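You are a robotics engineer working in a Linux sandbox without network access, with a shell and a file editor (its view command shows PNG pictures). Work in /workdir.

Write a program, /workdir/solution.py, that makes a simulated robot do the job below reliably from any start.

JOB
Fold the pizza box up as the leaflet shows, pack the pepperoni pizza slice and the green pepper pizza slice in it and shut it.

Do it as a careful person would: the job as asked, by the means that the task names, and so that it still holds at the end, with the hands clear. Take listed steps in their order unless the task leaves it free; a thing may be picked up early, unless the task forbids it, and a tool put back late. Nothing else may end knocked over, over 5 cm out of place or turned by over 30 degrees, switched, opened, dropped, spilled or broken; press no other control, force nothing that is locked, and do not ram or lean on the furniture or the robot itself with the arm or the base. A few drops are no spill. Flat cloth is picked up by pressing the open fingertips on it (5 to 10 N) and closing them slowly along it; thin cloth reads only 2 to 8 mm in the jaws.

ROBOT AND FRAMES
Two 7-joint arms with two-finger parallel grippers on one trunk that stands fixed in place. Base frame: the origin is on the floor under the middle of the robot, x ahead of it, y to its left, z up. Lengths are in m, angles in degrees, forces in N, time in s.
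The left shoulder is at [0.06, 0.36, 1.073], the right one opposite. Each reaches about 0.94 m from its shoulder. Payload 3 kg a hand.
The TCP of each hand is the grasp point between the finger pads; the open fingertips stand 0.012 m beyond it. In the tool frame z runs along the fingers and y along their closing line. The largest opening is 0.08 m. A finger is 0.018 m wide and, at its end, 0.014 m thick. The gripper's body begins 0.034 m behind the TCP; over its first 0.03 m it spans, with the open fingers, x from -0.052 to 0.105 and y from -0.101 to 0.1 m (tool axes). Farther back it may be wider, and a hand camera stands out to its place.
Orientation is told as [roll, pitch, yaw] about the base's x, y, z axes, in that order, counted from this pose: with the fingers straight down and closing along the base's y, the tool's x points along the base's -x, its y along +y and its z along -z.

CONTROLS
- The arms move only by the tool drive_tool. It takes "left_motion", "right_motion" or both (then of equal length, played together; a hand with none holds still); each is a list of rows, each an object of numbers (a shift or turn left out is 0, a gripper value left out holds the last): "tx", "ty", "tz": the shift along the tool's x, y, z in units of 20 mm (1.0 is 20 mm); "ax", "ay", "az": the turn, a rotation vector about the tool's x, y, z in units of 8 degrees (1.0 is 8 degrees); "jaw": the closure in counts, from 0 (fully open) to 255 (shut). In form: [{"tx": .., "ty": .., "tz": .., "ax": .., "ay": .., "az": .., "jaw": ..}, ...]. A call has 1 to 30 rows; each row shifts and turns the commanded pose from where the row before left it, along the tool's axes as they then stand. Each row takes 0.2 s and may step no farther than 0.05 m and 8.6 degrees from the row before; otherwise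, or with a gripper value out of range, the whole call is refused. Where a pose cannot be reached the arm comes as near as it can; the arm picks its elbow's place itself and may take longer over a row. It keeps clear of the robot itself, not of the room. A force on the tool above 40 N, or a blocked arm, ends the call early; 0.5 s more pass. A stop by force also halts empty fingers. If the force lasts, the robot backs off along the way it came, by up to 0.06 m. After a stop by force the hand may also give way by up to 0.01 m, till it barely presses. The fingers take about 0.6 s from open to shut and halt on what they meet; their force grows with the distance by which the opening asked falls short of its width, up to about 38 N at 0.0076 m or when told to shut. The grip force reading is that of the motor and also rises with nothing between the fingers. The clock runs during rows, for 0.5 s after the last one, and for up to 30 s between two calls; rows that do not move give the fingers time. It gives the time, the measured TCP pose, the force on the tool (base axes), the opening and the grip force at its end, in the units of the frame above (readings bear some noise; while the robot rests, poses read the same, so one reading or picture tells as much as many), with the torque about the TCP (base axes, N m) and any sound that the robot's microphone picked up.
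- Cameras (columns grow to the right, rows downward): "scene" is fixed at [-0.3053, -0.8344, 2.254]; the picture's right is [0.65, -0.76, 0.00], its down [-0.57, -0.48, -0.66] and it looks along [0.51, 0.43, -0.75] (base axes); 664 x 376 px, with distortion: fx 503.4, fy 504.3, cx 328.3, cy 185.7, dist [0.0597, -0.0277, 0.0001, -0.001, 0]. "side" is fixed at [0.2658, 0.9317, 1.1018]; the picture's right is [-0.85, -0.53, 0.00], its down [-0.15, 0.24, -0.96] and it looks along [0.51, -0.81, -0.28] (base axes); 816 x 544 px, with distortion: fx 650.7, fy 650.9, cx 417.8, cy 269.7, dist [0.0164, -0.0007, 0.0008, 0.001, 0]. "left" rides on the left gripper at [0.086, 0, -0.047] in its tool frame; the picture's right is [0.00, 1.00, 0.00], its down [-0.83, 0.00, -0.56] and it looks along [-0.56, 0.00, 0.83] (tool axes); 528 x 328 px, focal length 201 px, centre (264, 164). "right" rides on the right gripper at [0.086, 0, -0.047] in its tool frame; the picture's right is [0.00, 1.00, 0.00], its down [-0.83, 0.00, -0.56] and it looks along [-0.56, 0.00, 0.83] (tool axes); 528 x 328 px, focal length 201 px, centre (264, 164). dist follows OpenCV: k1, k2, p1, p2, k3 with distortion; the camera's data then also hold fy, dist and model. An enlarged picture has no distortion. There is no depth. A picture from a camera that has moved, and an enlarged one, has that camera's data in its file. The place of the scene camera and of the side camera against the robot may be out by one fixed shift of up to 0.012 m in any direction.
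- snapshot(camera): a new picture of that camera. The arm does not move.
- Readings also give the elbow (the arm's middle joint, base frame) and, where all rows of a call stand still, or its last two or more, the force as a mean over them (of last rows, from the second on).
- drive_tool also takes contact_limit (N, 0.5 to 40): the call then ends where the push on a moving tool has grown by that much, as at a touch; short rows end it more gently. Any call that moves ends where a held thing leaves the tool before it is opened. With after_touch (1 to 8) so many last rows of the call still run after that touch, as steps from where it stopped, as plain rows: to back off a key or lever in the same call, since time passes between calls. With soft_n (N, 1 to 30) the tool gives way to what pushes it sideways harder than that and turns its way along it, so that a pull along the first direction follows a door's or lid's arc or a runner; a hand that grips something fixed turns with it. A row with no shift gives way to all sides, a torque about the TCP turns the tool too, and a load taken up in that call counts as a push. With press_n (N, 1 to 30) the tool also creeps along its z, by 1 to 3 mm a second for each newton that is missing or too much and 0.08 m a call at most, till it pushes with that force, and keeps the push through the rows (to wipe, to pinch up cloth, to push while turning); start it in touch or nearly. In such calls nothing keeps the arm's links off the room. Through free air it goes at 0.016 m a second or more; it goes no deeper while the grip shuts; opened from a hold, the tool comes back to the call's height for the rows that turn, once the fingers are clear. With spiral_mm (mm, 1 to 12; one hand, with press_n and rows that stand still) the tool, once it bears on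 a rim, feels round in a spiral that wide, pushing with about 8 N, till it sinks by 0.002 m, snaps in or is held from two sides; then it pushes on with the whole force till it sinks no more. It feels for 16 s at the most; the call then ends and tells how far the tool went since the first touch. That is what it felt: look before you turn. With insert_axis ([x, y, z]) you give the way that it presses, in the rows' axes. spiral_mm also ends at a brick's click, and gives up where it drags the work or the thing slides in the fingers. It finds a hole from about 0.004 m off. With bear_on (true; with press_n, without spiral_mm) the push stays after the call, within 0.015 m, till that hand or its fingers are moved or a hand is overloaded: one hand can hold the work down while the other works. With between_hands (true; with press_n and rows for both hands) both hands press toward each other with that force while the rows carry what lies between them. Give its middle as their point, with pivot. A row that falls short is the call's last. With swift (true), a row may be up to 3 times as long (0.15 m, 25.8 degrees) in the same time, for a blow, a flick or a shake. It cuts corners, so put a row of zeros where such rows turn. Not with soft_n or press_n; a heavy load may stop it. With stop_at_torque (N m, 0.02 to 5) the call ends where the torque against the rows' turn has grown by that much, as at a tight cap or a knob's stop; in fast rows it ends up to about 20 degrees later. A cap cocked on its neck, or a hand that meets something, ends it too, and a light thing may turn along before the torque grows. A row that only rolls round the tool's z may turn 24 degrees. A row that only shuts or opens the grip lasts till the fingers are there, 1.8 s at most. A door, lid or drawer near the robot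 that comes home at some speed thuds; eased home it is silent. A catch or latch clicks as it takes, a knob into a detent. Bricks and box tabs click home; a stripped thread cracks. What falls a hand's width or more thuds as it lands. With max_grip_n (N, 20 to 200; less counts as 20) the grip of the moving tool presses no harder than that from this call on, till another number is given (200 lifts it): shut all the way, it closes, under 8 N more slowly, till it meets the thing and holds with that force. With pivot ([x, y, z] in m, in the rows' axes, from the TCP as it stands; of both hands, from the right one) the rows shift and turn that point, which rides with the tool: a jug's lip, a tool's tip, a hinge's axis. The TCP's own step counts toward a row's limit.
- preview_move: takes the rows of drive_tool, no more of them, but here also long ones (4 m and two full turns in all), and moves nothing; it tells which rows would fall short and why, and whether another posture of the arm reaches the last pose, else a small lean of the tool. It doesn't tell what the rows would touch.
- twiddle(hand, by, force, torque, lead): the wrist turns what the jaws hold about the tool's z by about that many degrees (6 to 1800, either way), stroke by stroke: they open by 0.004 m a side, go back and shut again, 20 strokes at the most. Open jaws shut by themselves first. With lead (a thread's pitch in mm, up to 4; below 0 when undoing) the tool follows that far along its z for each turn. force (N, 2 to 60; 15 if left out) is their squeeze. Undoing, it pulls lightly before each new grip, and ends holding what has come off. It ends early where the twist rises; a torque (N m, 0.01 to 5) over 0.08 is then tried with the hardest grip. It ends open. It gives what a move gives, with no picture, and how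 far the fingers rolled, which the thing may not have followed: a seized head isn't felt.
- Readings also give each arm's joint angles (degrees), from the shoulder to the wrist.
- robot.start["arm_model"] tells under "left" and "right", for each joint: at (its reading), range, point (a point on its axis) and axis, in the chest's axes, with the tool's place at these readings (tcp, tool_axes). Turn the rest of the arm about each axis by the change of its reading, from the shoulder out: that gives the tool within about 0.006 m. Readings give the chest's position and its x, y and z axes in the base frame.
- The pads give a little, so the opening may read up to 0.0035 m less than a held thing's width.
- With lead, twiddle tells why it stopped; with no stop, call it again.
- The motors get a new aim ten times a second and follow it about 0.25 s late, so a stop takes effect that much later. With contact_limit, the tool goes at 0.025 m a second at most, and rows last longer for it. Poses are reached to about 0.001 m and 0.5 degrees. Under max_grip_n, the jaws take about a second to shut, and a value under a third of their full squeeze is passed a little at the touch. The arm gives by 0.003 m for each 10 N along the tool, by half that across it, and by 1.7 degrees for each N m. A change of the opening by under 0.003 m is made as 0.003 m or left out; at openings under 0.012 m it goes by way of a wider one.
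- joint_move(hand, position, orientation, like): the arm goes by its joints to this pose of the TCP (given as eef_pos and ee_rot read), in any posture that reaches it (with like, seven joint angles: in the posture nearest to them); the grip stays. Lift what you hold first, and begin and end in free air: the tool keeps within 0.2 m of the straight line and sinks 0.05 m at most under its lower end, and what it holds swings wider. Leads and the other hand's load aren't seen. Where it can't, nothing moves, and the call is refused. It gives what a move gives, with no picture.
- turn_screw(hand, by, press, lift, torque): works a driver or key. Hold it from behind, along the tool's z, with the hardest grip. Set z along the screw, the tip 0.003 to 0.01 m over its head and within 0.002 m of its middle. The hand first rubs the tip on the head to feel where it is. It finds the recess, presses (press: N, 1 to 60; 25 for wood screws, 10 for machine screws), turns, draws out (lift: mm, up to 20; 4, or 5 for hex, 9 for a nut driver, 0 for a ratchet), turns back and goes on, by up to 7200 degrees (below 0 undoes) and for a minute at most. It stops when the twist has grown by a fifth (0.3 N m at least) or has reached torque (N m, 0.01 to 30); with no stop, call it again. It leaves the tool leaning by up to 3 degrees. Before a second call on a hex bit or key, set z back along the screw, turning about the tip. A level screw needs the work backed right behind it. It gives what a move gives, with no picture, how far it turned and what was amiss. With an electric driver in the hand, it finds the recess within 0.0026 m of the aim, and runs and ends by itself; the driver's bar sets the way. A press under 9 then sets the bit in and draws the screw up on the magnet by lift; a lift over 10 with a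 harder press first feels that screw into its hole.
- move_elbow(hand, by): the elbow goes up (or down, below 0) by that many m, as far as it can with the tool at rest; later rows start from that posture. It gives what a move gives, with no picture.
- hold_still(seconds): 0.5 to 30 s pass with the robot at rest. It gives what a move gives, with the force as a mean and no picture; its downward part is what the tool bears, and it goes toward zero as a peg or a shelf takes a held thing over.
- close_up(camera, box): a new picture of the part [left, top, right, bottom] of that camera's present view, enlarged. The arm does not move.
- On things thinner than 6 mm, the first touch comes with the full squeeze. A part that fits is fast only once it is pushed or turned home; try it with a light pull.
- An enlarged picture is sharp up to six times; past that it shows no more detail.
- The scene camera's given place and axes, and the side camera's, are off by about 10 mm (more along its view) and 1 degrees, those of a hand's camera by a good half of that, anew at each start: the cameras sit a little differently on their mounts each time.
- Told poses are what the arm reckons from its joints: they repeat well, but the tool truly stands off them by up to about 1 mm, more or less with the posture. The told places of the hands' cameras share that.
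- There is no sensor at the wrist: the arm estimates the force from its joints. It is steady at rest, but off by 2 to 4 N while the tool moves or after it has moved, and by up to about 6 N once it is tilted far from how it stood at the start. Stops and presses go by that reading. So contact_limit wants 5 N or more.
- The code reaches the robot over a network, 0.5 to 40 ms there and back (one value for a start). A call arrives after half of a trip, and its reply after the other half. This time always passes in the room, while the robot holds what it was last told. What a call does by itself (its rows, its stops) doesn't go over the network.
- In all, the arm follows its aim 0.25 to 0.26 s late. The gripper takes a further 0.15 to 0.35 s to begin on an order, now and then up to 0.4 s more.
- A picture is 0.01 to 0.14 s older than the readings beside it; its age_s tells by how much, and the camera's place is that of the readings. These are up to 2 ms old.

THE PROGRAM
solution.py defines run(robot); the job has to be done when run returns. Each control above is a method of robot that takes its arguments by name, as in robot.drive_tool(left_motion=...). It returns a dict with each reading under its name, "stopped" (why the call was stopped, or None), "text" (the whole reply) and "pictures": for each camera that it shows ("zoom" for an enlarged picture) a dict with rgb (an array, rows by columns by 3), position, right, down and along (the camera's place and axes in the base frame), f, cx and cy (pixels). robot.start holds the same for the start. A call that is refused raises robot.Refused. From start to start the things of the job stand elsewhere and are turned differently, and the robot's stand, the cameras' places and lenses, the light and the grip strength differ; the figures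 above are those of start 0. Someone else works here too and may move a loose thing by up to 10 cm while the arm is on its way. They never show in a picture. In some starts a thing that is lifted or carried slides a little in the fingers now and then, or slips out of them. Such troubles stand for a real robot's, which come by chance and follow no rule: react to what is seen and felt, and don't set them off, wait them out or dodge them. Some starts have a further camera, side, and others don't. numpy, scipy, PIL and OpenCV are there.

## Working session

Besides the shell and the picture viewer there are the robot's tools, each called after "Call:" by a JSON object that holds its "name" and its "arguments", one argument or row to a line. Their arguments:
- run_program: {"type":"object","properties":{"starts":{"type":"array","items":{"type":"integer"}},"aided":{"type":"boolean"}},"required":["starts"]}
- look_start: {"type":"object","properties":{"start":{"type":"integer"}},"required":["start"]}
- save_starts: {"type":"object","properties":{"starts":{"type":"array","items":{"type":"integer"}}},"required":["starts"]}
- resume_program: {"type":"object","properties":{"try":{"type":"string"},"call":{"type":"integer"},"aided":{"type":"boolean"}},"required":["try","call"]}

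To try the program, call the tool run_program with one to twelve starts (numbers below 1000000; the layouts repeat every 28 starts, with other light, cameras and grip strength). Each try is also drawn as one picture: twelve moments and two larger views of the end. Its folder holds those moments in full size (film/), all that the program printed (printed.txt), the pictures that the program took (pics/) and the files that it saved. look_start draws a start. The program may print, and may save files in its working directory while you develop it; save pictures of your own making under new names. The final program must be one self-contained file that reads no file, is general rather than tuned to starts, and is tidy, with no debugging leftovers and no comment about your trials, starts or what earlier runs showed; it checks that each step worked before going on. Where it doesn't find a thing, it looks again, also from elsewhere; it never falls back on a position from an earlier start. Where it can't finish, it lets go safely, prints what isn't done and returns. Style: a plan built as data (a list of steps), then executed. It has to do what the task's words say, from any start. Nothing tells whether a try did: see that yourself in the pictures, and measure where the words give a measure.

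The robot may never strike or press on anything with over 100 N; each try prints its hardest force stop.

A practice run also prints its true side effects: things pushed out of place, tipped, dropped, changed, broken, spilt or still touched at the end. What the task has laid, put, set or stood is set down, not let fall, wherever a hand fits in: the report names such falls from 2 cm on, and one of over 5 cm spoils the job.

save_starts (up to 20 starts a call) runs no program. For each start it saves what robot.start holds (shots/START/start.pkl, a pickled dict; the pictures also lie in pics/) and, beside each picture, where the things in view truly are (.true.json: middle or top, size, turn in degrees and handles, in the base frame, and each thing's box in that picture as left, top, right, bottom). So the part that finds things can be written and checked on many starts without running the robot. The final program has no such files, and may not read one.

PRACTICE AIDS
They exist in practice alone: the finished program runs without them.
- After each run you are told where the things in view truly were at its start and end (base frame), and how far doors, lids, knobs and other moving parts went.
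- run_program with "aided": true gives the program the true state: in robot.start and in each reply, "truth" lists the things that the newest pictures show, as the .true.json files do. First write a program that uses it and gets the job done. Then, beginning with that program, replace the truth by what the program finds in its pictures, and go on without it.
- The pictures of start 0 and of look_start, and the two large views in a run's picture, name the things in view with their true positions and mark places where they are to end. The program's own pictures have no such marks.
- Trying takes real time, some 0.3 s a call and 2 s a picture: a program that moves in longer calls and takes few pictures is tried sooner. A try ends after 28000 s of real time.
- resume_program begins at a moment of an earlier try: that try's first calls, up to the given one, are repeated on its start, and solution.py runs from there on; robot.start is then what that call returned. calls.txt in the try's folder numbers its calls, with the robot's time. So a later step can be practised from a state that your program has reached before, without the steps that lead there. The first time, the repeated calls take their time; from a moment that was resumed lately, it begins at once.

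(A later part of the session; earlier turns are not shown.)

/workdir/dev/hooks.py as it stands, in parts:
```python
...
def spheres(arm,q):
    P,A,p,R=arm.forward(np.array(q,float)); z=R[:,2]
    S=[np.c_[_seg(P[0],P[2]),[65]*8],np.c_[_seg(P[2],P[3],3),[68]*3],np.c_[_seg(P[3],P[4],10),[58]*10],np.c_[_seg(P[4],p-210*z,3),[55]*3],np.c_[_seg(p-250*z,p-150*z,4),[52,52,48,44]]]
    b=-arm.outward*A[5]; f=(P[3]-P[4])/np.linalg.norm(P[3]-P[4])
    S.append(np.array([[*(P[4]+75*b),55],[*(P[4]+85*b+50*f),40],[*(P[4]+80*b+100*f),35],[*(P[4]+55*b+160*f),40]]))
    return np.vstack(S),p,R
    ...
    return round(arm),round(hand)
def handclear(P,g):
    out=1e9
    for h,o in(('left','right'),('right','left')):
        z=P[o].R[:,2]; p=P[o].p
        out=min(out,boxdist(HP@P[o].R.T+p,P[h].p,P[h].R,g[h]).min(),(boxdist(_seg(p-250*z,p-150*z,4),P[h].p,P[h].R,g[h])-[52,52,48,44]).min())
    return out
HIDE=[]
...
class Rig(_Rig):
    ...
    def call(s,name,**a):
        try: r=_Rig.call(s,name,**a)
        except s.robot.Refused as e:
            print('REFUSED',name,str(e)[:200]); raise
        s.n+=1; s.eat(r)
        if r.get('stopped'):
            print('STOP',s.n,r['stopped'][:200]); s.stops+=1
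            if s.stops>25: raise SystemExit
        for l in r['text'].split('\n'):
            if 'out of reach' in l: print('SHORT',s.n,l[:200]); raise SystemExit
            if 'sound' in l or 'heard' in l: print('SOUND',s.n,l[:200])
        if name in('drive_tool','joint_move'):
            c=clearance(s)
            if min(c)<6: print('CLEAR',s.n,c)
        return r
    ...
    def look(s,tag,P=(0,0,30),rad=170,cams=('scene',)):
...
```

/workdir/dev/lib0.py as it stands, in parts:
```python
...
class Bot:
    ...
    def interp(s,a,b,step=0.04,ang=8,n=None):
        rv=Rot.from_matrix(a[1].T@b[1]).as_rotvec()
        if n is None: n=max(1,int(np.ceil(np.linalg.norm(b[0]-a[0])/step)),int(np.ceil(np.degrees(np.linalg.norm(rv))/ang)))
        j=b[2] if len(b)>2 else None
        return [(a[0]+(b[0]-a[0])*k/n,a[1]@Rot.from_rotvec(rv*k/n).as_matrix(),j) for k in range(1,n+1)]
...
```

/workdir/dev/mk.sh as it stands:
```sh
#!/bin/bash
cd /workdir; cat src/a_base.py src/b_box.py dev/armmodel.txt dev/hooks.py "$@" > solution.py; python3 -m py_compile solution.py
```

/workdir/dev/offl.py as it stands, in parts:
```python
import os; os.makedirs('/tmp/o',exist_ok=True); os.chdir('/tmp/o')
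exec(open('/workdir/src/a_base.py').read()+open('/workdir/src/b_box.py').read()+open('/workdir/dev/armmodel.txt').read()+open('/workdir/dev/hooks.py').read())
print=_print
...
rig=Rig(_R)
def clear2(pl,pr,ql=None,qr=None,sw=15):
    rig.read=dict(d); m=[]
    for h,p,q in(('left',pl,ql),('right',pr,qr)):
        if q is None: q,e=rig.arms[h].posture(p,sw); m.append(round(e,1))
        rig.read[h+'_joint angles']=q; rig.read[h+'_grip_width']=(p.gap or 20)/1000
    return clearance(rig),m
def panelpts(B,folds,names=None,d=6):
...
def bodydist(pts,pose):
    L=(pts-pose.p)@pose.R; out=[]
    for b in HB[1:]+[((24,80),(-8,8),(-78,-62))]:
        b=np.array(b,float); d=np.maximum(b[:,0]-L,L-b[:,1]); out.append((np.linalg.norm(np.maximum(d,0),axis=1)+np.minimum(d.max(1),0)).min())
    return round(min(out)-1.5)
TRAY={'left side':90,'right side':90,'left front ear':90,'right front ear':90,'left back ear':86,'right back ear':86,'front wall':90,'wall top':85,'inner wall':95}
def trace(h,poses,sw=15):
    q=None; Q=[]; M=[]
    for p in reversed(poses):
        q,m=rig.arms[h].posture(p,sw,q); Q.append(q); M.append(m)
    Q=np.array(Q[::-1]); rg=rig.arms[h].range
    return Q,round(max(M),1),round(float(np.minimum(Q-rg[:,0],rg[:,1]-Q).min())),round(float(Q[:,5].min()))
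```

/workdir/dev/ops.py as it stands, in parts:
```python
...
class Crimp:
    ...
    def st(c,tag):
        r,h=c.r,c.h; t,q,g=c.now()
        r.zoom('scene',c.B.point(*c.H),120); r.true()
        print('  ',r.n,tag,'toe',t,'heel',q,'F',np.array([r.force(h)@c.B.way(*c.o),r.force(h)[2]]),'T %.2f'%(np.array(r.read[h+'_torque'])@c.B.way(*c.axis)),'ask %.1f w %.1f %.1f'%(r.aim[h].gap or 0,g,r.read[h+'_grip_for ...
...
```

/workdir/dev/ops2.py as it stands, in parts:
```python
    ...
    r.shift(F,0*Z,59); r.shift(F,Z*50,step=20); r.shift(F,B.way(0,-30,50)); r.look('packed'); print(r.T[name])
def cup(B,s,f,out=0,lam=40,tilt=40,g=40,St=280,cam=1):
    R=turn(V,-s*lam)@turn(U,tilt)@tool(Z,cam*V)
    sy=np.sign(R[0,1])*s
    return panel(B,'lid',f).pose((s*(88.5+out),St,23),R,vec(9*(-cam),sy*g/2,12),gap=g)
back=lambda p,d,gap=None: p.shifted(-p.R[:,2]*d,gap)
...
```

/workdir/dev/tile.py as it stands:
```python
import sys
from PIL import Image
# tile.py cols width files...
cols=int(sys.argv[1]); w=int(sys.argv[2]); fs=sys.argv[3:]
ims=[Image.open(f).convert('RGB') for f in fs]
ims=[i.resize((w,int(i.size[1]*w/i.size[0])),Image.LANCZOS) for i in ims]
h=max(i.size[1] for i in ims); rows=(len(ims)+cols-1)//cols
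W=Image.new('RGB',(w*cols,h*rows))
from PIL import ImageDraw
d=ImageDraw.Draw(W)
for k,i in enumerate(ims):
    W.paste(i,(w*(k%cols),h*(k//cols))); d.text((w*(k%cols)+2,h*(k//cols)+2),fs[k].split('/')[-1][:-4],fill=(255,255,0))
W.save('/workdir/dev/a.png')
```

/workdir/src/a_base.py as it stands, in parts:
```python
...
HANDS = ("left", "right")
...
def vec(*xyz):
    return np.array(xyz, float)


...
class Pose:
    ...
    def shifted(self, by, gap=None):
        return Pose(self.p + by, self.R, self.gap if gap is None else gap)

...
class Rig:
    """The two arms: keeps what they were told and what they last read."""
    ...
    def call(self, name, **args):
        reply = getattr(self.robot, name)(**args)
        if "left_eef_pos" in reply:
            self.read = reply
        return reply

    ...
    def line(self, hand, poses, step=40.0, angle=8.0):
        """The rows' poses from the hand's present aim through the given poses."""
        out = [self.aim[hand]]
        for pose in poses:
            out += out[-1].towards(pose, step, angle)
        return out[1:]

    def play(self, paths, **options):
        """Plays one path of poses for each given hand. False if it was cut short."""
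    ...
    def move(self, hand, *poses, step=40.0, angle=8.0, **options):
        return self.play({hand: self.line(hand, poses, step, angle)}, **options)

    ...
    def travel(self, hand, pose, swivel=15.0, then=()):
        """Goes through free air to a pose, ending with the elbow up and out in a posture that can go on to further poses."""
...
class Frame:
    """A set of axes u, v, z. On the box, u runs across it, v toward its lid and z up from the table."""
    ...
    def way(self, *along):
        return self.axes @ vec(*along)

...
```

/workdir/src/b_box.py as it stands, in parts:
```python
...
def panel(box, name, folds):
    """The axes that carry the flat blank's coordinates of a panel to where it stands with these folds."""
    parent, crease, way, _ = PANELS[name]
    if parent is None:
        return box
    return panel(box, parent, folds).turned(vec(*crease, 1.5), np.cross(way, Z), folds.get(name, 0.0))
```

```bash
cd /workdir; cat runs/055_start1/log.txt; python3 dev/tile.py 3 440 runs/055_start1/v0*.png
```

```text
  1 press r tip [-91.7 -40.3  27.5] err [ 0.7 -1.6  4.4] F [0.  2.8 6.6] w 2.7 21.1 cl (421, 373)
LOOK 3 moved [646.  119.2] 79.7 t 0 0.741 bwall=34 lid=4
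{'back wall': 33.8, 'lid': 3.5, 'left wing': 0.0, 'right wing': 0.0}
  8 pinch l tip [101.4 247.6 111.5] err [-0.   0.2 -0. ] F [-0.2  1.6 -1. ] w 2.7 21.3 cl (370, 271)
  9 30 l tip [100.4 242.9 118.1] err [0.9 0.1 0.5] F [ 1.3  2.7 -0.2] w 2.7 21.2 cl (283, 218)
  9  r tip [-90.7 -39.5  27.4] err [ 0.9 -1.6  4.3] F [-0.3  1.3  6.1] w 2.7 21.0 cl (283, 218)
  10 60 l tip [ 94.9 239.1 122.5] err [ 0.9 -0.4  0.6] F [3.1 3.  1.7] w 2.7 20.7 cl (213, 176)
  10  r tip [-90.8 -39.7  27.4] err [ 0.8 -1.7  4.3] F [1.4 0.1 4.8] w 2.7 21.0 cl (213, 176)
  11 100 l tip [ 84.1 238.2 123.6] err [ 0.3 -0.1  0.3] F [1.3 1.9 2.1] w 2.7 20.8 cl (134, 152)
  11  r tip [-90.9 -39.7  27.3] err [ 0.7 -1.7  4.2] F [1.6 0.4 4.2] w 2.7 20.8 cl (134, 152)
LOOK 13 over [646. 119.] 79.9 t 0 0.741 bwall=33 lid=4 lidflap=66 Rlidwing=99
LOOK 17 rest [646. 119.] 79.9 t 0 0.742 bwall=33 lid=4 lidflap=66 Rlidwing=57
  26 hold l tip [ 92.  -18.4  28.8] err [-0.5 -1.3  5.4] F [-0.   1.4  9.9] w 2.7 20.7 cl (381, 344)
LOOK 27 held [646. 119.] 79.9 t 0 0.741 bwall=33 lid=4 lidflap=66? Rlidwing=57
  32 pinch r tip [-101.8  247.6  111.2] err [-0.1  0.5  0.2] F [ 1.6 -1.7  0.4] w 2.7 21.0 cl (281, 174)
  33 30 r tip [-101.1  242.9  117. ] err [-1.4  0.3 -0. ] F [2.2 0.3 0.5] w 2.7 20.9 cl (186, 118)
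  33  l tip [ 92.  -18.7  28.6] err [-0.5 -1.5  5.2] F [-0.8 -0.   7.8] w 2.7 21.0 cl (186, 118)
  34 60 r tip [-94.7 239.  121. ] err [-0.6 -0.3 -0.4] F [ 0.2  0.6 -1.1] w 2.7 20.6 cl (152, 71)
  34  l tip [ 92.4 -18.9  28.6] err [-0.2 -1.7  5.2] F [ 0.1 -0.5  7.7] w 2.7 21.6 cl (152, 71)
  35 100 r tip [-84.1 238.1 122.6] err [-0.1 -0.1 -0.2] F [ 0.  -0.6  0. ] w 2.7 20.7 cl (26, 45)
  35  l tip [ 92.5 -18.8  28.5] err [ 0.  -1.6  5.1] F [-0.4 -0.1  8.1] w 2.7 20.8 cl (26, 45)
LOOK 37 over [646. 120.] 79.9 t 0 0.742 bwall=33 Llidwing=99 lid=4 lidflap=66 Rlidwing=57
LOOK 41 rest [646.  120.2] 80.0 t 0 0.741 bwall=33 Llidwing=57 lid=4 lidflap=66 Rlidwing=57
LOOK 45 free [646.  120.6] 80.1 t 0 0.741 bwall=33 Llidwing=57 lid=4 lidflap=66 Rlidwing=57
  59 up r tip [ 0.2 -0.4 29.9] err [ 0.2 -0.3 -0.1] F [-0.7 -0.4 -1.9] w 53.4 1.4 cl (590, 691)
  64 down r tip [ 0.2 41.5  7.7] err [0.2 0.6 0.1] F [ 2.2 -0.9  0.6] w 53.4 1.5 cl (331, 265)
LOOK 68 packed [646.  120.6] 80.1 t 0 0.741 bwall=33 Llidwing=57 lid=4 lidflap=66 Rlidwing=57
{'name': 'green pepper pizza slice', 'centre': [0.606, 0.127, 0.752], 'size': [0.054, 0.13, 0.018], 'yaw': -10.0, 'tilt': 0, 'foot_top_z': [0.743, 0.761], 'n': 68}
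  82 up r tip [-0.2 -0.3 29.7] err [-0.2 -0.3 -0.3] F [-1.1  0.4 -2. ] w 52.6 3.2 cl (590, 630)
  87 down r tip [ -0.2 -31.2   9.1] err [-0.2 -0.2  1.5] F [2.4 0.1 4.8] w 51.9 2.3 cl (362, 297)
LOOK 91 packed [646.  120.6] 80.1 t 0 0.741 bwall=33 Llidwing=57 lid=4 lidflap=66? Rlidwing=57
{'name': 'pepperoni pizza slice', 'centre': [0.677, 0.112, 0.752], 'size': [0.054, 0.13, 0.018], 'yaw': -10.0, 'tilt': 0, 'foot_top_z': [0.743, 0.761], 'n': 91}
```

View /workdir/dev/a.png

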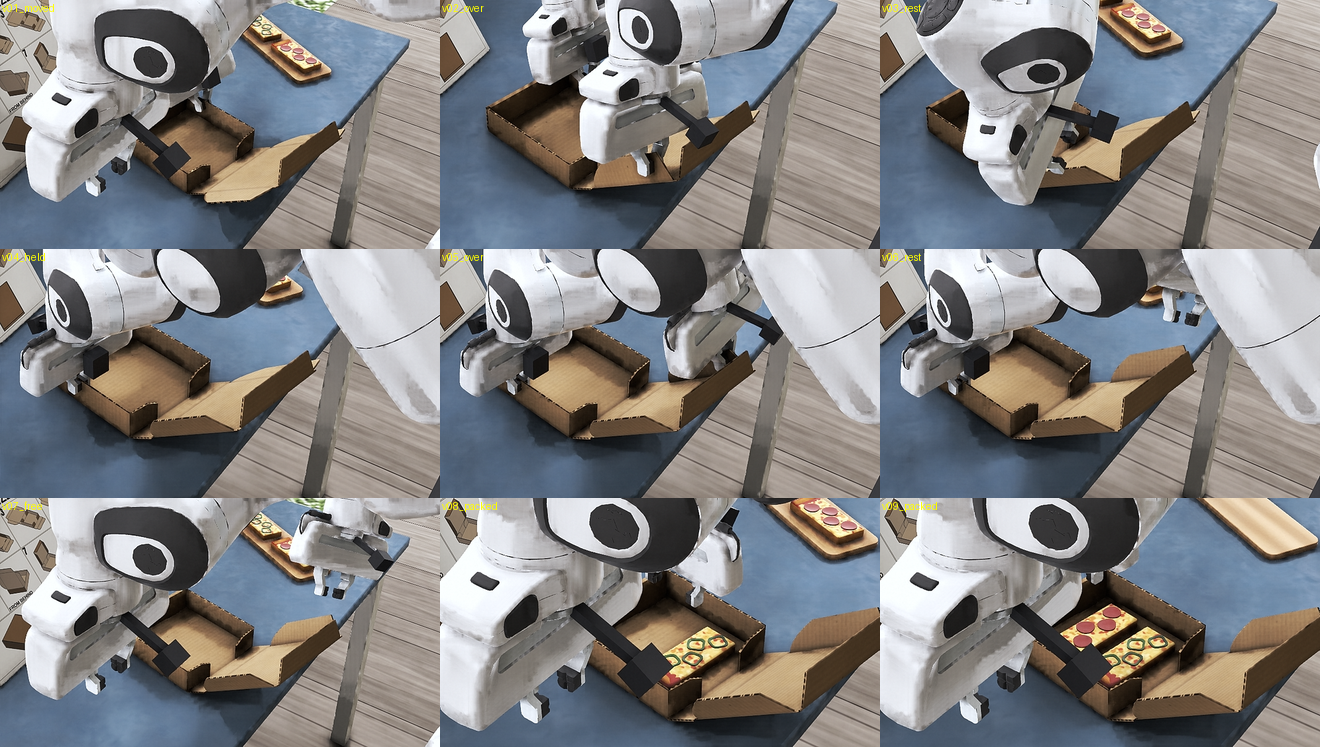

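```bash
cd /workdir; cat >> dev/ops2.py <<'E'
def lid_at(psi):
    w=np.interp(psi,(0,97,115,125),(0,84,89,90)); return {'back wall':w,'lid':psi-w}
def tuck(r,B,psi0,end=152):
    S={'left':1,'right':-1}
    def at(h,psi,off=0):
        f=lid_at(psi); p=cup(B,S[h],f,out=np.interp(psi,(85,118),(17,-0.5))+off*0.5,tilt=np.interp(psi,(37,150),(55,20)))
        return p.shifted(-off*panel(B,'lid',f).way(0,0,1))
    for h in HANDS: r.travel(h,back(at(h,psi0,15),50),then=[at(h,a) for a in (70,110,150)])
    r.play({h:r.line(h,[at(h,psi0,15),at(h,psi0)],12) for h in HANDS}); r.look('c',(0,150,110),220,('side','scene'))
    for a,b in ((psi0,85),(85,118),(118,130),(130,140),(140,end)):
        r.play({h:[at(h,x) for x in np.linspace(a,b,int((b-a)/2.5)+2)[1:]] for h in HANDS}); r.st('left',b); r.st('right',b); r.look('c%d'%b,(0,50,110),200,('side','scene'))
E
cat > dev/e24.py <<'E'
HIDE[:]=["ear","front wall","inner","top","side"]
def run(robot):
    r=Rig(robot); r.B=B=Frame((646,120.6,740),80.1); K,F='left','right'
    tuck(r,B,37)
E
cat > /tmp/s2.py <<'E'
exec(open('/workdir/dev/offl.py').read())
exec(open('/workdir/dev/ops2.py').read())
B=Frame((646,120.6,740),80.1); S={'left':1,'right':-1}
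def at(h,psi,off=0):
        f=lid_at(psi); p=cup(B,S[h],f,out=np.interp(psi,(85,118),(17,-0.5))+off*0.5,tilt=np.interp(psi,(37,150),(55,20)))
        return p.shifted(-off*panel(B,'lid',f).way(0,0,1))
A=(37,60,85,118,135,152); Q={}
for h in HANDS:
    Q[h],*m=trace(h,[back(at(h,37,15),50)]+[at(h,a) for a in A]); print(m); print(Q[h].round())
for i,a in enumerate(A):
    pts=panelpts(B,{**TRAY,**lid_at(a),'flap':66,'left wing':75,'right wing':75})
    print(a,at('left',a).p,clear2(at('left',a),at('right',a),Q['left'][i+1],Q['right'][i+1]),bodydist(pts,at('left',a)))
E
python3 /tmp/s2.py; dev/mk.sh dev/ops.py dev/ops2.py dev/e24.py
```

```text
[np.float64(37.7), 4, -29]
[[-134.   95.   29.  160. -160.   -0. -200.]
 [-115.   95.   48.  156. -160.    8. -179.]
 [ -75.   40.   55.  159.  -70.  -29. -205.]
 [ -59.   29.   52.  151.  -56.  -29. -190.]
 [ -61.   49.   69.  131.  -24.   14. -205.]
 [ -50.   51.   62.  118.  -13.   28. -205.]
 [ -37.   51.   51.  104.   -0.   41. -205.]]
[np.float64(2.8), 4, -29]
[[ 143.   82.  -48.  129.  106.  -29. -205.]
 [ 134.   83.  -50.  126.   92.  -29. -196.]
 [ 130.   71.  -71.  146.    4.  -29. -123.]
 [  95.   33.  -51.  139.    0.  -29. -152.]
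 [  13.   31.   27.  121.   16.  -10. -186.]
 [  11.   36.   28.  110.   40.    5. -204.]
 [   4.   45.   31.  102.   29.   16. -190.]]
37 [413.2 252.4 864.7] ((223, 52), []) 3
60 [469.8 243.8 913.4] ((249, 67), []) 6
85 [546.5 231.7 937.6] ((241, 42), []) 10
118 [636.  200.  919.4] ((171, 21), []) 7
135 [669.9 194.9 892.5] ((153, 27), []) 11
152 [694.  191.3 857. ] ((174, 32), []) 15
```

```bash
cd /workdir; cat > /tmp/s2.py <<'E'
exec(open('/workdir/dev/offl.py').read())
exec(open('/workdir/dev/ops2.py').read())
S={'left':1,'right':-1}
for xy in((646,120.6),(700,100)):
 B=Frame((*xy,740),80.1)
 for cam in (1,-1):
  for t0,t1,l0,l1 in((55,20,40,40),(75,25,40,40),(55,20,60,45),(70,25,65,45)):
    def at(h,psi,off=0):
        f=lid_at(psi); p=cup(B,S[h],f,out=np.interp(psi,(85,118),(17,-0.5))+off*0.5,tilt=np.interp(psi,(37,150),(t0,t1)),cam=cam,lam=np.interp(psi,(37,110),(l0,l1)))
        return p.shifted(-off*panel(B,'lid',f).way(0,0,1))
    A=(37,60,85,118,135,152); Q={}; M=[]
    for h in HANDS:
        Q[h],*m=trace(h,[back(at(h,37,15),30)]+[at(h,a) for a in A]); M.append([float(x) for x in m]+[int(np.abs(np.diff(Q[h],axis=0)).max())])
    C=[]
    for i,a in enumerate(A):
        pts=panelpts(B,{**TRAY,**lid_at(a),'flap':66,'left wing':75,'right wing':75})
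        C.append((*clear2(at('left',a),at('right',a),Q['left'][i+1],Q['right'][i+1])[0],bodydist(pts,at('left',a))))
    print(xy,cam,t0,t1,l0,l1,M,np.min(C,0))
E
python3 /tmp/s2.py
```

```text
(646, 120.6) 1 55 20 40 40 [[37.7, 4.0, -29.0, 89], [2.8, 4.0, -29.0, 88]] [153  21   3]
(646, 120.6) 1 75 25 40 40 [[72.6, 4.0, -29.0, 32], [0.0, 17.0, 4.0, 94]] [142  10  -5]
(646, 120.6) 1 55 20 60 45 [[8.2, 4.0, -5.0, 98], [16.3, 4.0, -29.0, 65]] [193  38   8]
(646, 120.6) 1 70 25 65 45 [[68.2, 4.0, -29.0, 77], [0.1, 4.0, -29.0, 58]] [180  28   2]
(646, 120.6) -1 55 20 40 40 [[32.9, 4.0, 24.0, 64], [2.8, 4.0, -29.0, 88]] [137  21   3]
(646, 120.6) -1 75 25 40 40 [[28.7, 4.0, 18.0, 68], [0.0, 4.0, 4.0, 94]] [141  10  -5]
(646, 120.6) -1 55 20 60 45 [[28.5, 4.0, 30.0, 57], [16.3, 4.0, -29.0, 82]] [120  38   8]
(646, 120.6) -1 70 25 65 45 [[32.1, 4.0, 26.0, 112], [0.0, 4.0, -29.0, 82]] [128  28   2]
(700, 100) 1 55 20 40 40 [[35.8, 4.0, -29.0, 97], [8.1, 4.0, -29.0, 66]] [155  21   3]
(700, 100) 1 75 25 40 40 [[65.9, 4.0, -29.0, 73], [0.0, 16.0, 1.0, 91]] [79 10 -5]
(700, 100) 1 55 20 60 45 [[19.6, 4.0, -29.0, 82], [22.1, 4.0, -29.0, 75]] [185  38   8]
(700, 100) 1 70 25 65 45 [[65.0, 4.0, -29.0, 36], [0.1, 4.0, -29.0, 63]] [171  28   2]
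(700, 100) -1 55 20 40 40 [[4.9, 4.0, 19.0, 106], [8.1, 4.0, -29.0, 66]] [139  21   3]
(700, 100) -1 75 25 40 40 [[16.8, 4.0, 6.0, 79], [0.1, 4.0, -1.0, 89]] [141  10  -5]
(700, 100) -1 55 20 60 45 [[0.0, 4.0, 25.0, 145], [22.1, 4.0, -29.0, 75]] [129  38   8]
(700, 100) -1 70 25 65 45 [[0.8, 4.0, 17.0, 160], [0.1, 4.0, -29.0, 77]] [125  28   2]
```

```bash
cd /workdir; cat > /tmp/s2.py <<'E'
exec(open('/workdir/dev/offl.py').read())
exec(open('/workdir/dev/ops2.py').read())
S={'left':1,'right':-1}
for xy in((646,120.6),):
 B=Frame((*xy,740),80.1)
 for l0,l1 in((80,80),(80,55),(65,65),(70,45)):
  for t0,t1 in((0,0),(25,25),(30,0),(45,20)):
    def at(h,psi,off=0):
        f=lid_at(psi); p=cup(B,S[h],f,out=np.interp(psi,(85,118),(17,-0.5))+off*0.5,tilt=np.interp(psi,(37,150),(t0,t1)),cam=1,lam=np.interp(psi,(37,150),(l0,l1)))
        return p.shifted(-off*panel(B,'lid',f).way(0,0,1))
    A=(37,60,85,100,118,135,152); Q={}; M=[]
    for h in HANDS:
        Q[h],*m=trace(h,([back(at(h,37,15),30)]+[at(h,a) for a in A])[::-1],30); Q[h]=Q[h][::-1]; M.append([float(x) for x in m]+[int(np.abs(np.diff(Q[h],axis=0)).max())])
    C=[]
    for i,a in enumerate(A):
        pts=panelpts(B,{**TRAY,**lid_at(a),'flap':66,'left wing':75,'right wing':75})
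        C.append((*clear2(at('left',a),at('right',a),Q['left'][i+1],Q['right'][i+1])[0],bodydist(pts,at('left',a))))
    print(t0,t1,l0,l1,M,np.min(C,0),Q['left'][[0,-1]][:,4:].round().ravel(),Q['right'][[0,-1]][:,4:].round().ravel())
E
python3 /tmp/s2.py
```

```text
0 0 80 80 [[0.0, 13.0, 69.0, 32], [0.0, 27.0, 43.0, 33]] [400 198  38] [ 48.  84. -36.  54.  72. 106.] [124.  82. -71. 101.  43.  83.]
25 25 80 80 [[0.0, 4.0, 48.0, 42], [2.0, 4.0, 18.0, 65]] [344 173  24] [ 71.  68. -44.  42.  93. 115.] [160.  71. -88.  66.  54. 115.]
30 0 80 80 [[0.0, 13.0, 50.0, 42], [0.7, 4.0, 32.0, 97]] [384 185  35] [ 77.  65. -46.  53.  71. 106.] [ 160.   64. -114.  101.   43.   83.]
45 20 80 80 [[0.0, 4.0, 29.0, 54], [33.9, 4.0, -29.0, 65]] [329 119  22] [ 98.  58. -51.  41.  87. 115.] [-158.   67.  -81. -160.  -29.  -47.]
0 0 80 55 [[0.0, 10.0, 40.0, 28], [0.0, 16.0, 11.0, 39]] [289 113  33] [ 48.  84. -36.  53.  40. 109.] [124.  82. -71. 114.  11.  79.]
25 25 80 55 [[0.1, 4.0, 39.0, 64], [21.3, 4.0, 2.0, 58]] [236  96  15] [ 71.  68. -44.  65.  83. 115.] [160.  71. -88.  90.  44. 115.]
30 0 80 55 [[0.0, 10.0, 40.0, 38], [7.4, 4.0, 11.0, 80]] [289 113  30] [ 77.  65. -46.  53.  40. 109.] [ 160.   64. -114.  114.   11.   79.]
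45 20 80 55 [[0.0, 4.0, 29.0, 51], [17.9, 4.0, -29.0, 57]] [296  93  15] [ 98.  58. -51.  60.  73. 115.] [-158.   67.  -81. -160.  -29.  -21.]
0 0 65 65 [[0.0, 13.0, 50.0, 31], [0.0, 14.0, 24.0, 32]] [363 157  36] [ 54.  89. -41.  54.  53. 106.] [126. 101. -78. 108.  24.  81.]
25 25 65 65 [[0.0, 4.0, 38.0, 45], [10.3, 4.0, 9.0, 112]] [274 124  18] [ 77.  76. -48.  53.  84. 115.] [160.  95. -85.  90.  57. 115.]
30 0 65 65 [[0.0, 12.0, 46.0, 39], [8.3, 4.0, 23.0, 105]] [352 147  30] [ 84.  75. -49.  54.  53. 107.] [160.  91. -96. 108.  24.  81.]
45 20 65 65 [[0.1, 4.0, 34.0, 90], [21.9, 4.0, -29.0, 47]] [302 107  16] [104.  67. -52.  50.  76. 115.] [-150.   83.  -67. -160.  -29.  -33.]
0 0 70 45 [[0.0, 7.0, 28.0, 33], [3.7, 4.0, -1.0, 93]] [208  70  30] [ 52.  87. -39.  52.  28. 112.] [125.  94. -76. 123.  -1.  74.]
25 25 70 45 [[1.7, 4.0, 28.0, 97], [32.2, 4.0, 5.0, 166]] [162  60  12] [ 75.  73. -47.  89.  95. 115.] [160.  87. -86.  90.  28. 115.]
30 0 70 45 [[0.1, 8.0, 28.0, 35], [10.3, 4.0, -1.0, 122]] [208  70  27] [ 82.  71. -48.  54.  29. 111.] [160.  83. -99. 123.  -1.  74.]
45 20 70 45 [[0.1, 4.0, 24.0, 81], [1.4, 4.0, -5.0, 94]] [190  50  12] [101.  62. -52.  76.  77. 115.] [-151.   76.  -68.   23.   14. -193.]
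```

```bash
cd /workdir; python3 - <<'E'
s=open('dev/ops2.py').read()
s=s.replace("def cup(B,s,f,out=0,lam=40,tilt=40,g=40,St=280,cam=1):","def cup(B,s,f,out=0,lam=65,tilt=0,g=33,St=285,cam=1,depth=27):").replace("(s*(88.5+out),St,23),R,vec(9*(-cam),sy*g/2,12)","(s*(88.5+out),St,depth),R,vec(0,sy*g/2,12)")
s=s.replace(",tilt=np.interp(psi,(37,150),(55,20)))",")").replace("out=np.interp(psi,(85,118),(17,-0.5))+off*0.5","out=np.interp(psi,(85,118),(17,-1.5))+off")
s=s.replace("return p.shifted(-off*panel(B,'lid',f).way(0,0,1))","return p")
s=s.replace("r.travel(h,back(at(h,psi0,15),50),then=[at(h,a) for a in (70,110,150)])","r.travel(h,back(at(h,psi0,15),40),30)")
open('dev/ops2.py','w').write(s)
E
cat > dev/e24.py <<'E'
HIDE[:]=["ear","front wall","inner","top","side"]
def run(robot):
    r=Rig(robot); r.B=B=Frame((646,120.6,740),80.1); K,F='left','right'
    r.move(F,r.aim[F].shifted(vec(0,-250,30)))
    tuck(r,B,37)
    r.play({h:r.line(h,[back(r.aim[h],40)],8) for h in HANDS}); r.look('free',(0,50,110),200,('side','scene'))
    r.call('hold_still',seconds=10); r.look('free',(0,50,110),200,('side','scene'))
E
dev/mk.sh dev/ops.py dev/ops2.py dev/e24.py
```

```text
(no output)
```

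Call:
{"name": "resume_program", "arguments": {
  "try": "runs/055_start1",
  "call": 354,
  "aided": true
}}

```text
start 1: the program ran to its end; ended at 609 s after 31 calls; force stops 0; side effects: none; picture: runs/056_start1/film.png
truly, at the start (base frame, m): pizza box middle [0.642, 0.087, 0.741], turned -3.0 degrees; pepperoni pizza slice middle [0.618, -0.292, 0.761], turned -115.0 degrees; pizza box inside top [0.642, 0.088, 0.743], turned -3.0 degrees; green pepper pizza slice middle [0.759, -0.367, 0.761], turned -120.0 degrees; pizza box left back ear middle [0.532, 0.212, 0.741], turned to 0.0 degrees (shut 90.0, open 0.0); pizza box back wall middle [0.648, 0.207, 0.741], turned to -0.0 degrees (shut 90.0, open 0.0); pizza box left side middle [0.526, 0.092, 0.741], turned to 0.0 degrees (shut 90.0, open 0.0); pizza box left lid wing middle [0.548, 0.331, 0.741], turned to 0.0 degrees (shut 90.0, open 0.0); pizza box lid middle [0.653, 0.323, 0.741], turned to 0.0 degrees (shut 90.0, open 0.0); pizza box right back ear middle [0.763, 0.201, 0.741], turned to 0.0 degrees (shut 90.0, open 0.0); pizza box right side middle [0.757, 0.081, 0.741], turned to 0.0 degrees (shut 90.0, open 0.0); pizza box left front ear middle [0.521, -0.03, 0.741], turned to -0.0 degrees (shut 90.0, open 0.0); serving board middle [0.688, -0.329, 0.746], turned -118.0 degrees; pizza box front wall middle [0.636, -0.034, 0.741], turned to -0.0 degrees (shut 90.0, open 0.0); pizza box wall top middle [0.635, -0.061, 0.741], turned to -0.0 degrees (shut 90.0, open 0.0); pizza box right lid wing middle [0.759, 0.321, 0.741], turned to 0.0 degrees (shut 90.0, open 0.0)
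truly, at the end (base frame, m): pizza box middle [0.679, 0.059, 0.741], turned 83.0 degrees; pepperoni pizza slice middle [0.709, 0.054, 0.752], turned -6.0 degrees; pizza box inside top [0.678, 0.059, 0.743], turned 83.0 degrees; green pepper pizza slice middle [0.638, 0.063, 0.752], turned -6.0 degrees; pizza box right side middle [0.69, 0.149, 0.766], turned to 90.0 degrees (shut 90.0, open 0.0); pizza box right back ear middle [0.592, 0.133, 0.765], turned to 86.0 degrees (shut 90.0, open 0.0); pizza box right lid wing middle [0.478, 0.179, 0.825], turned to 57.4 degrees (shut 90.0, open 0.0); pizza box back wall middle [0.562, 0.072, 0.753], turned to 27.3 degrees (shut 90.0, open 0.0); pizza box wall top middle [0.772, 0.048, 0.79], turned to 80.0 degrees (shut 90.0, open 0.0); pizza box inner wall middle [0.769, 0.048, 0.767], turned to 99.0 degrees (shut 90.0, open 0.0); pizza box front wall middle [0.776, 0.048, 0.766], turned to 89.5 degrees (shut 90.0, open 0.0); pizza box lid flap middle [0.385, 0.092, 0.874], turned to 65.4 degrees (shut 90.0, open 0.0); pizza box lid middle [0.462, 0.083, 0.809], turned to 2.6 degrees (shut 90.0, open 0.0); pizza box left back ear middle [0.577, 0.005, 0.765], turned to 85.2 degrees (shut 90.0, open 0.0); pizza box left side middle [0.669, -0.032, 0.766], turned to 90.0 degrees (shut 90.0, open 0.0); pizza box left lid wing middle [0.456, -0.014, 0.825], turned to 57.3 degrees (shut 90.0, open 0.0)
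truly, parts that move: pizza box left back ear turns from 90 (shut) to 0 (open) degrees: 0 at the start, 0 to 88.4 on the way, 85.2 at the end; pizza box back wall turns from 90 (shut) to 0 (open) degrees: -0 at the start, -0 to 71.1 on the way, 27.3 at the end; pizza box left side turns from 90 (shut) to 0 (open) degrees: 0 at the start, 0 to 90.1 on the way, 90 at the end; pizza box left lid wing turns from 90 (shut) to 0 (open) degrees: 0 at the start, -0.1 to 98.9 on the way, 57.3 at the end; pizza box lid turns from 90 (shut) to 0 (open) degrees: 0 at the start, 0 to 9.9 on the way, 2.6 at the end; pizza box right back ear turns from 90 (shut) to 0 (open) degrees: 0 at the start, 0 to 88.4 on the way, 86 at the end; pizza box right side turns from 90 (shut) to 0 (open) degrees: 0 at the start, 0 to 90.1 on the way, 90 at the end; pizza box left front ear turns from 90 (shut) to 0 (open) degrees: -0 at the start, -0 to 89.6 on the way, 89.6 at the end
```

```bash
cd /workdir; cat runs/056_start1/log.txt; python3 dev/tile.py 4 400 runs/056_start1/v*.png
```

```text
STOP 2 stopped (left hand): the arm was blocked; the commanded pose is now the measured one
STOP 4 stopped (right hand): the arm was blocked; the commanded pose is now the measured one
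LOOK 10 c [646.  120.6] 80.1 t 0 0.741 bwall=33 Llidwing=57 lid=4 lidflap=66 Rlidwing=57
  11 85 l tip [ 81.4 126.  168.6] err [-16.7  13.3 -18.8] F [-1.8  1.9 -1.5] w 32.8 0.1 cl (337, 141)
  11 85 r tip [-32.  245.3 272.5] err [ 66.1 125.4  82.2] F [ 4.8 -2.   0.4] w 32.8 0.1 cl (337, 141)
LOOK 13 c85 [648.6 106. ] 85.3 t 0 0.741 bwall=63 Llidwing=57 lid=8 lidflap=65 Rlidwing=59
  14 118 l tip [ 75.1  36.9 143.5] err [-20.9  17.6 -24.1] F [-0.5  2.4 -0.3] w 32.8 0.2 cl (241, 54)
  14 118 r tip [ 69.  183.9 286. ] err [130.9 144.  115.6] F [ 4.8 -3.7  0.4] w 32.8 0.0 cl (241, 54)
LOOK 16 c118 [679.  59.] 83.6 t 0 0.741 bwall=71 Llidwing=57 lid=10 lidflap=65 Rlidwing=64
  17 130 l tip [116.4  51.8 125.1] err [-21.   17.7 -24.3] F [-1.9  2.2  0.3] w 32.8 0.1 cl (218, 37)
  17 130 r tip [122.9 198.7 277.6] err [144.3 149.2 125.5] F [ 3.1 -1.4  1.6] w 32.8 0.1 cl (218, 37)
LOOK 19 c130 [679.2  58.6] 83.6 t 0 0.741 bwall=27 Llidwing=57 lid=3 lidflap=65 Rlidwing=57
  20 140 l tip [116.   36.3 105.2] err [-20.9  18.  -25.6] F [-0.9  2.1 -1.5] w 32.8 0.1 cl (201, 19)
  20 140 r tip [135.5 180.8 265.5] err [157.7 147.4 132.3] F [ 4.3 -1.9  0.1] w 32.8 0.1 cl (201, 19)
LOOK 22 c140 [679.2  58.6] 83.6 t 0 0.741 bwall=27 Llidwing=57 lid=3 lidflap=65 Rlidwing=57
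  23 152 l tip [115.9  22.5  79.9] err [-20.2  18.7 -25.3] F [-1.9  2.2 -0.2] w 32.8 0.1 cl (174, 14)
  23 152 r tip [148.6 162.9 246.6] err [172.1 144.4 139.2] F [ 2.6 -1.8  1.3] w 32.8 0.0 cl (174, 14)
LOOK 25 c152 [679.2  58.6] 83.6 t 0 0.741 bwall=27 Llidwing=57 lid=3 lidflap=65 Rlidwing=57
LOOK 28 free [679.2  58.6] 83.6 t 0 0.741 bwall=27 Llidwing=57 lid=3 lidflap=65 Rlidwing=57
LOOK 31 free [679.2  58.6] 83.6 t 0 0.741 bwall=27 Llidwing=57 lid=3 lidflap=65 Rlidwing=57
```

View /workdir/dev/a.png

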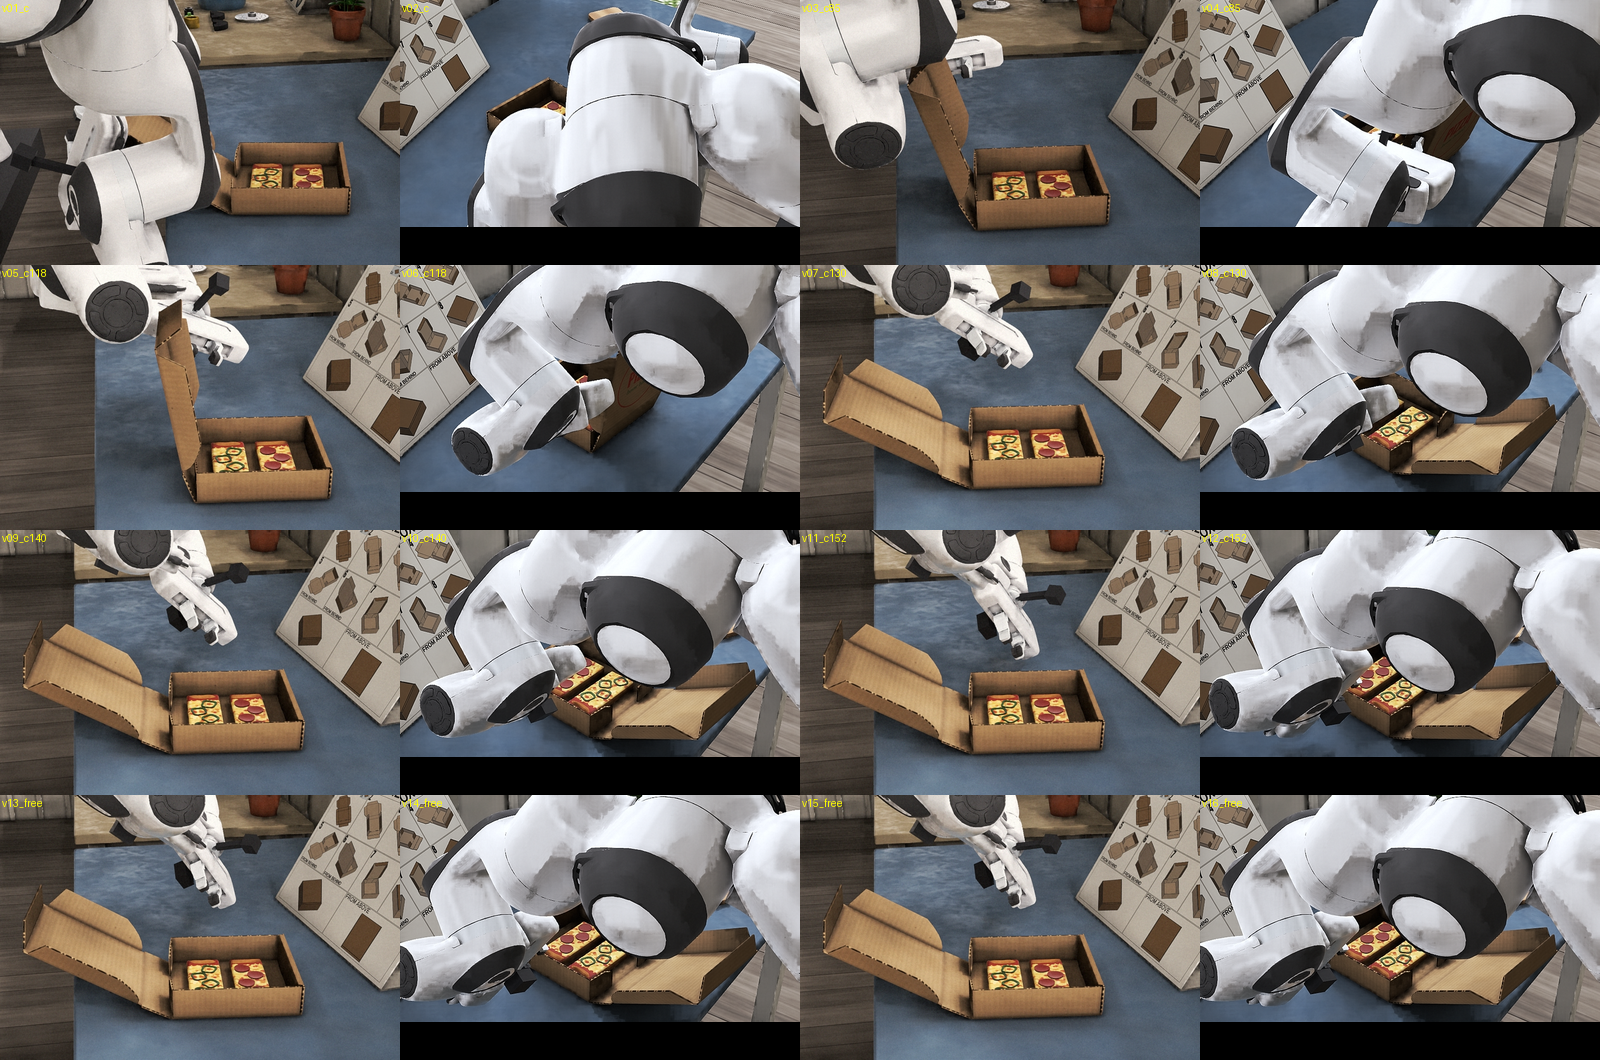

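```bash
cd /workdir; python3 - <<'E'
s=open('dev/hooks.py').read()
s=s.replace("def handclear(P,g):","""def tableclear(arm,q,edge=430):
    S=spheres(arm,q)[0]; return round(float((np.hypot(np.maximum(S[:,2]-740,0),np.maximum(edge-S[:,0],0))-S[:,3]).min()))
def handclear(P,g):""")
s=s.replace("            if s.stops>25: raise SystemExit","            if s.stops>25 or name=='joint_move': raise SystemExit")
s=s.replace("            if min(c)<6: print('CLEAR',s.n,c)","            c=(*c,*[tableclear(s.arms[h],s.read[h+'_joint angles']) for h in HANDS])\n            if min(c)<6: print('CLEAR',s.n,c)")
open('dev/hooks.py','w').write(s)
E
cat > /tmp/s2.py <<'E'
exec(open('/workdir/dev/offl.py').read())
exec(open('/workdir/dev/ops2.py').read())
S={'left':1,'right':-1}
for xy,th in(((646,120.6),80),((660,120),90)):
 B=Frame((*xy,740),th)
 for l0,l1 in((100,80),(100,65),(110,65)):
  for t0,t1 in((0,0),(20,0),(20,15)):
    def at(h,psi,off=0):
        f=lid_at(psi); p=cup(B,S[h],f,out=np.interp(psi,(85,118),(17,-0.5))+off,tilt=np.interp(psi,(37,150),(t0,t1)),cam=1,lam=np.interp(psi,(37,130),(l0,l1)))
        return p
    A=(37,60,85,100,118,135,152); Q={}; M=[]
    for h in HANDS:
        Q[h],*m=trace(h,([back(at(h,37,15),30)]+[at(h,a) for a in A])[::-1],30); Q[h]=Q[h][::-1]; M.append([float(x) for x in m]+[int(np.abs(np.diff(Q[h],axis=0)).max()),min(tableclear(rig.arms[h],q) for q in Q[h])])
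    C=[]
    for i,a in enumerate(A):
        pts=panelpts(B,{**TRAY,**lid_at(a),'flap':66,'left wing':75,'right wing':75})
        C.append((*clear2(at('left',a),at('right',a),Q['left'][i+1],Q['right'][i+1])[0],bodydist(pts,at('left',a))))
    print(t0,t1,l0,l1,M,np.min(C,0),Q['left'][[0,-1]][:,4:].round().ravel(),Q['right'][[0,-1]][:,4:].round().ravel())
E
python3 /tmp/s2.py
```

```text
0 0 100 80 [[0.0, 13.0, 69.0, 26, 86], [0.0, 28.0, 43.0, 29, 86]] [401 200  37] [ 44.  85. -25.  53.  71. 106.] [114.  60. -46. 101.  43.  82.]
20 0 100 80 [[0.0, 13.0, 52.0, 33, 86], [0.0, 14.0, 33.0, 45, 86]] [401 199  35] [ 57.  67. -29.  53.  71. 106.] [145.  43. -58. 101.  43.  82.]
20 15 100 80 [[0.0, 6.0, 52.0, 33, 107], [0.0, 14.0, 29.0, 43, 107]] [389 191  32] [ 57.  67. -29.  42.  82. 113.] [145.  43. -58.  75.  44. 104.]
0 0 100 65 [[0.0, 12.0, 50.0, 24, 121], [0.0, 28.0, 25.0, 31, 123]] [366 160  35] [ 44.  85. -25.  53.  52. 107.] [114.  60. -46. 109.  25.  80.]
20 0 100 65 [[0.0, 13.0, 50.0, 31, 123], [0.0, 14.0, 25.0, 40, 123]] [366 158  33] [ 57.  67. -29.  54.  53. 106.] [145.  43. -58. 109.  25.  80.]
20 15 100 65 [[0.0, 4.0, 51.0, 31, 140], [0.0, 5.0, 18.0, 38, 140]] [325 145  26] [ 57.  67. -29.  46.  68. 115.] [145.  43. -58.  72.  27. 114.]
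0 0 110 65 [[0.0, 12.0, 50.0, 22, 123], [0.0, 31.0, 25.0, 31, 123]] [366 160  35] [ 36.  80. -19.  53.  52. 107.] [103.  47. -36. 109.  25.  80.]
20 0 110 65 [[0.0, 13.0, 50.0, 30, 123], [0.0, 20.0, 23.0, 45, 123]] [366 158  33] [ 51.  65. -26.  54.  53. 106.] [135.  31. -50. 109.  25.  80.]
20 15 110 65 [[0.0, 4.0, 50.0, 31, 140], [0.0, 5.0, 18.0, 44, 140]] [325 145  26] [ 51.  65. -26.  46.  68. 115.] [135.  31. -50.  72.  27. 114.]
0 0 100 80 [[0.0, 19.0, 61.0, 27, 86], [0.0, 22.0, 48.0, 29, 86]] [401 200  37] [ 55.  75. -29.  63.  63. 100.] [ 90.  61. -35.  81.  49.  97.]
20 0 100 80 [[0.1, 18.0, 43.0, 37, 86], [0.0, 22.0, 33.0, 45, 86]] [401 199  35] [ 75.  64. -34.  62.  62. 100.] [116.  44. -44.  81.  49.  97.]
20 15 100 80 [[0.1, 6.0, 43.0, 37, 107], [0.0, 5.0, 33.0, 45, 107]] [389 191  32] [ 75.  64. -34.  45.  70. 113.] [116.  44. -44.  61.  56. 114.]
0 0 100 65 [[0.0, 18.0, 43.0, 24, 121], [0.0, 20.0, 30.0, 30, 121]] [365 160  35] [ 55.  75. -29.  64.  44. 101.] [ 90.  61. -35.  83.  30.  99.]
20 0 100 65 [[0.1, 18.0, 42.0, 34, 123], [0.0, 20.0, 29.0, 40, 123]] [365 158  33] [ 75.  64. -34.  64.  44. 101.] [116.  44. -44.  83.  30.  99.]
20 15 100 65 [[0.1, 4.0, 42.0, 34, 140], [2.5, 4.0, 26.0, 53, 139]] [321 145  26] [ 75.  64. -34.  51.  57. 115.] [116.  44. -44.  90.  62. 115.]
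0 0 110 65 [[0.1, 18.0, 43.0, 24, 123], [0.0, 20.0, 30.0, 30, 123]] [365 160  35] [ 49.  72. -22.  64.  44. 101.] [ 79.  53. -25.  83.  30.  99.]
20 0 110 65 [[0.1, 18.0, 42.0, 35, 123], [0.0, 20.0, 24.0, 40, 123]] [365 158  33] [ 71.  63. -30.  64.  44. 101.] [104.  33. -36.  83.  30.  99.]
20 15 110 65 [[0.1, 4.0, 43.0, 35, 140], [2.5, 4.0, 24.0, 53, 139]] [321 145  26] [ 71.  63. -30.  51.  57. 115.] [104.  33. -36.  90.  62. 115.]
```

```bash
cd /workdir; python3 - <<'E'
s=open('dev/ops2.py').read()
s=s.replace("out=np.interp(psi,(85,118),(17,-1.5))+off","out=np.interp(psi,(85,118),(15,-1.5))+off,lam=np.interp(psi,(37,130),(105,65))")
s=s.replace("r.look('c',(0,150,110),220,('side','scene'))","r.look('c',(0,150,110),220,('scene',))").replace("(0,50,110),200,('side','scene'))","(0,50,110),200,('side','scene') if b>145 else ('scene',))")
open('dev/ops2.py','w').write(s)
E
dev/mk.sh dev/ops.py dev/ops2.py dev/e24.py
```

```text
(no output)
```

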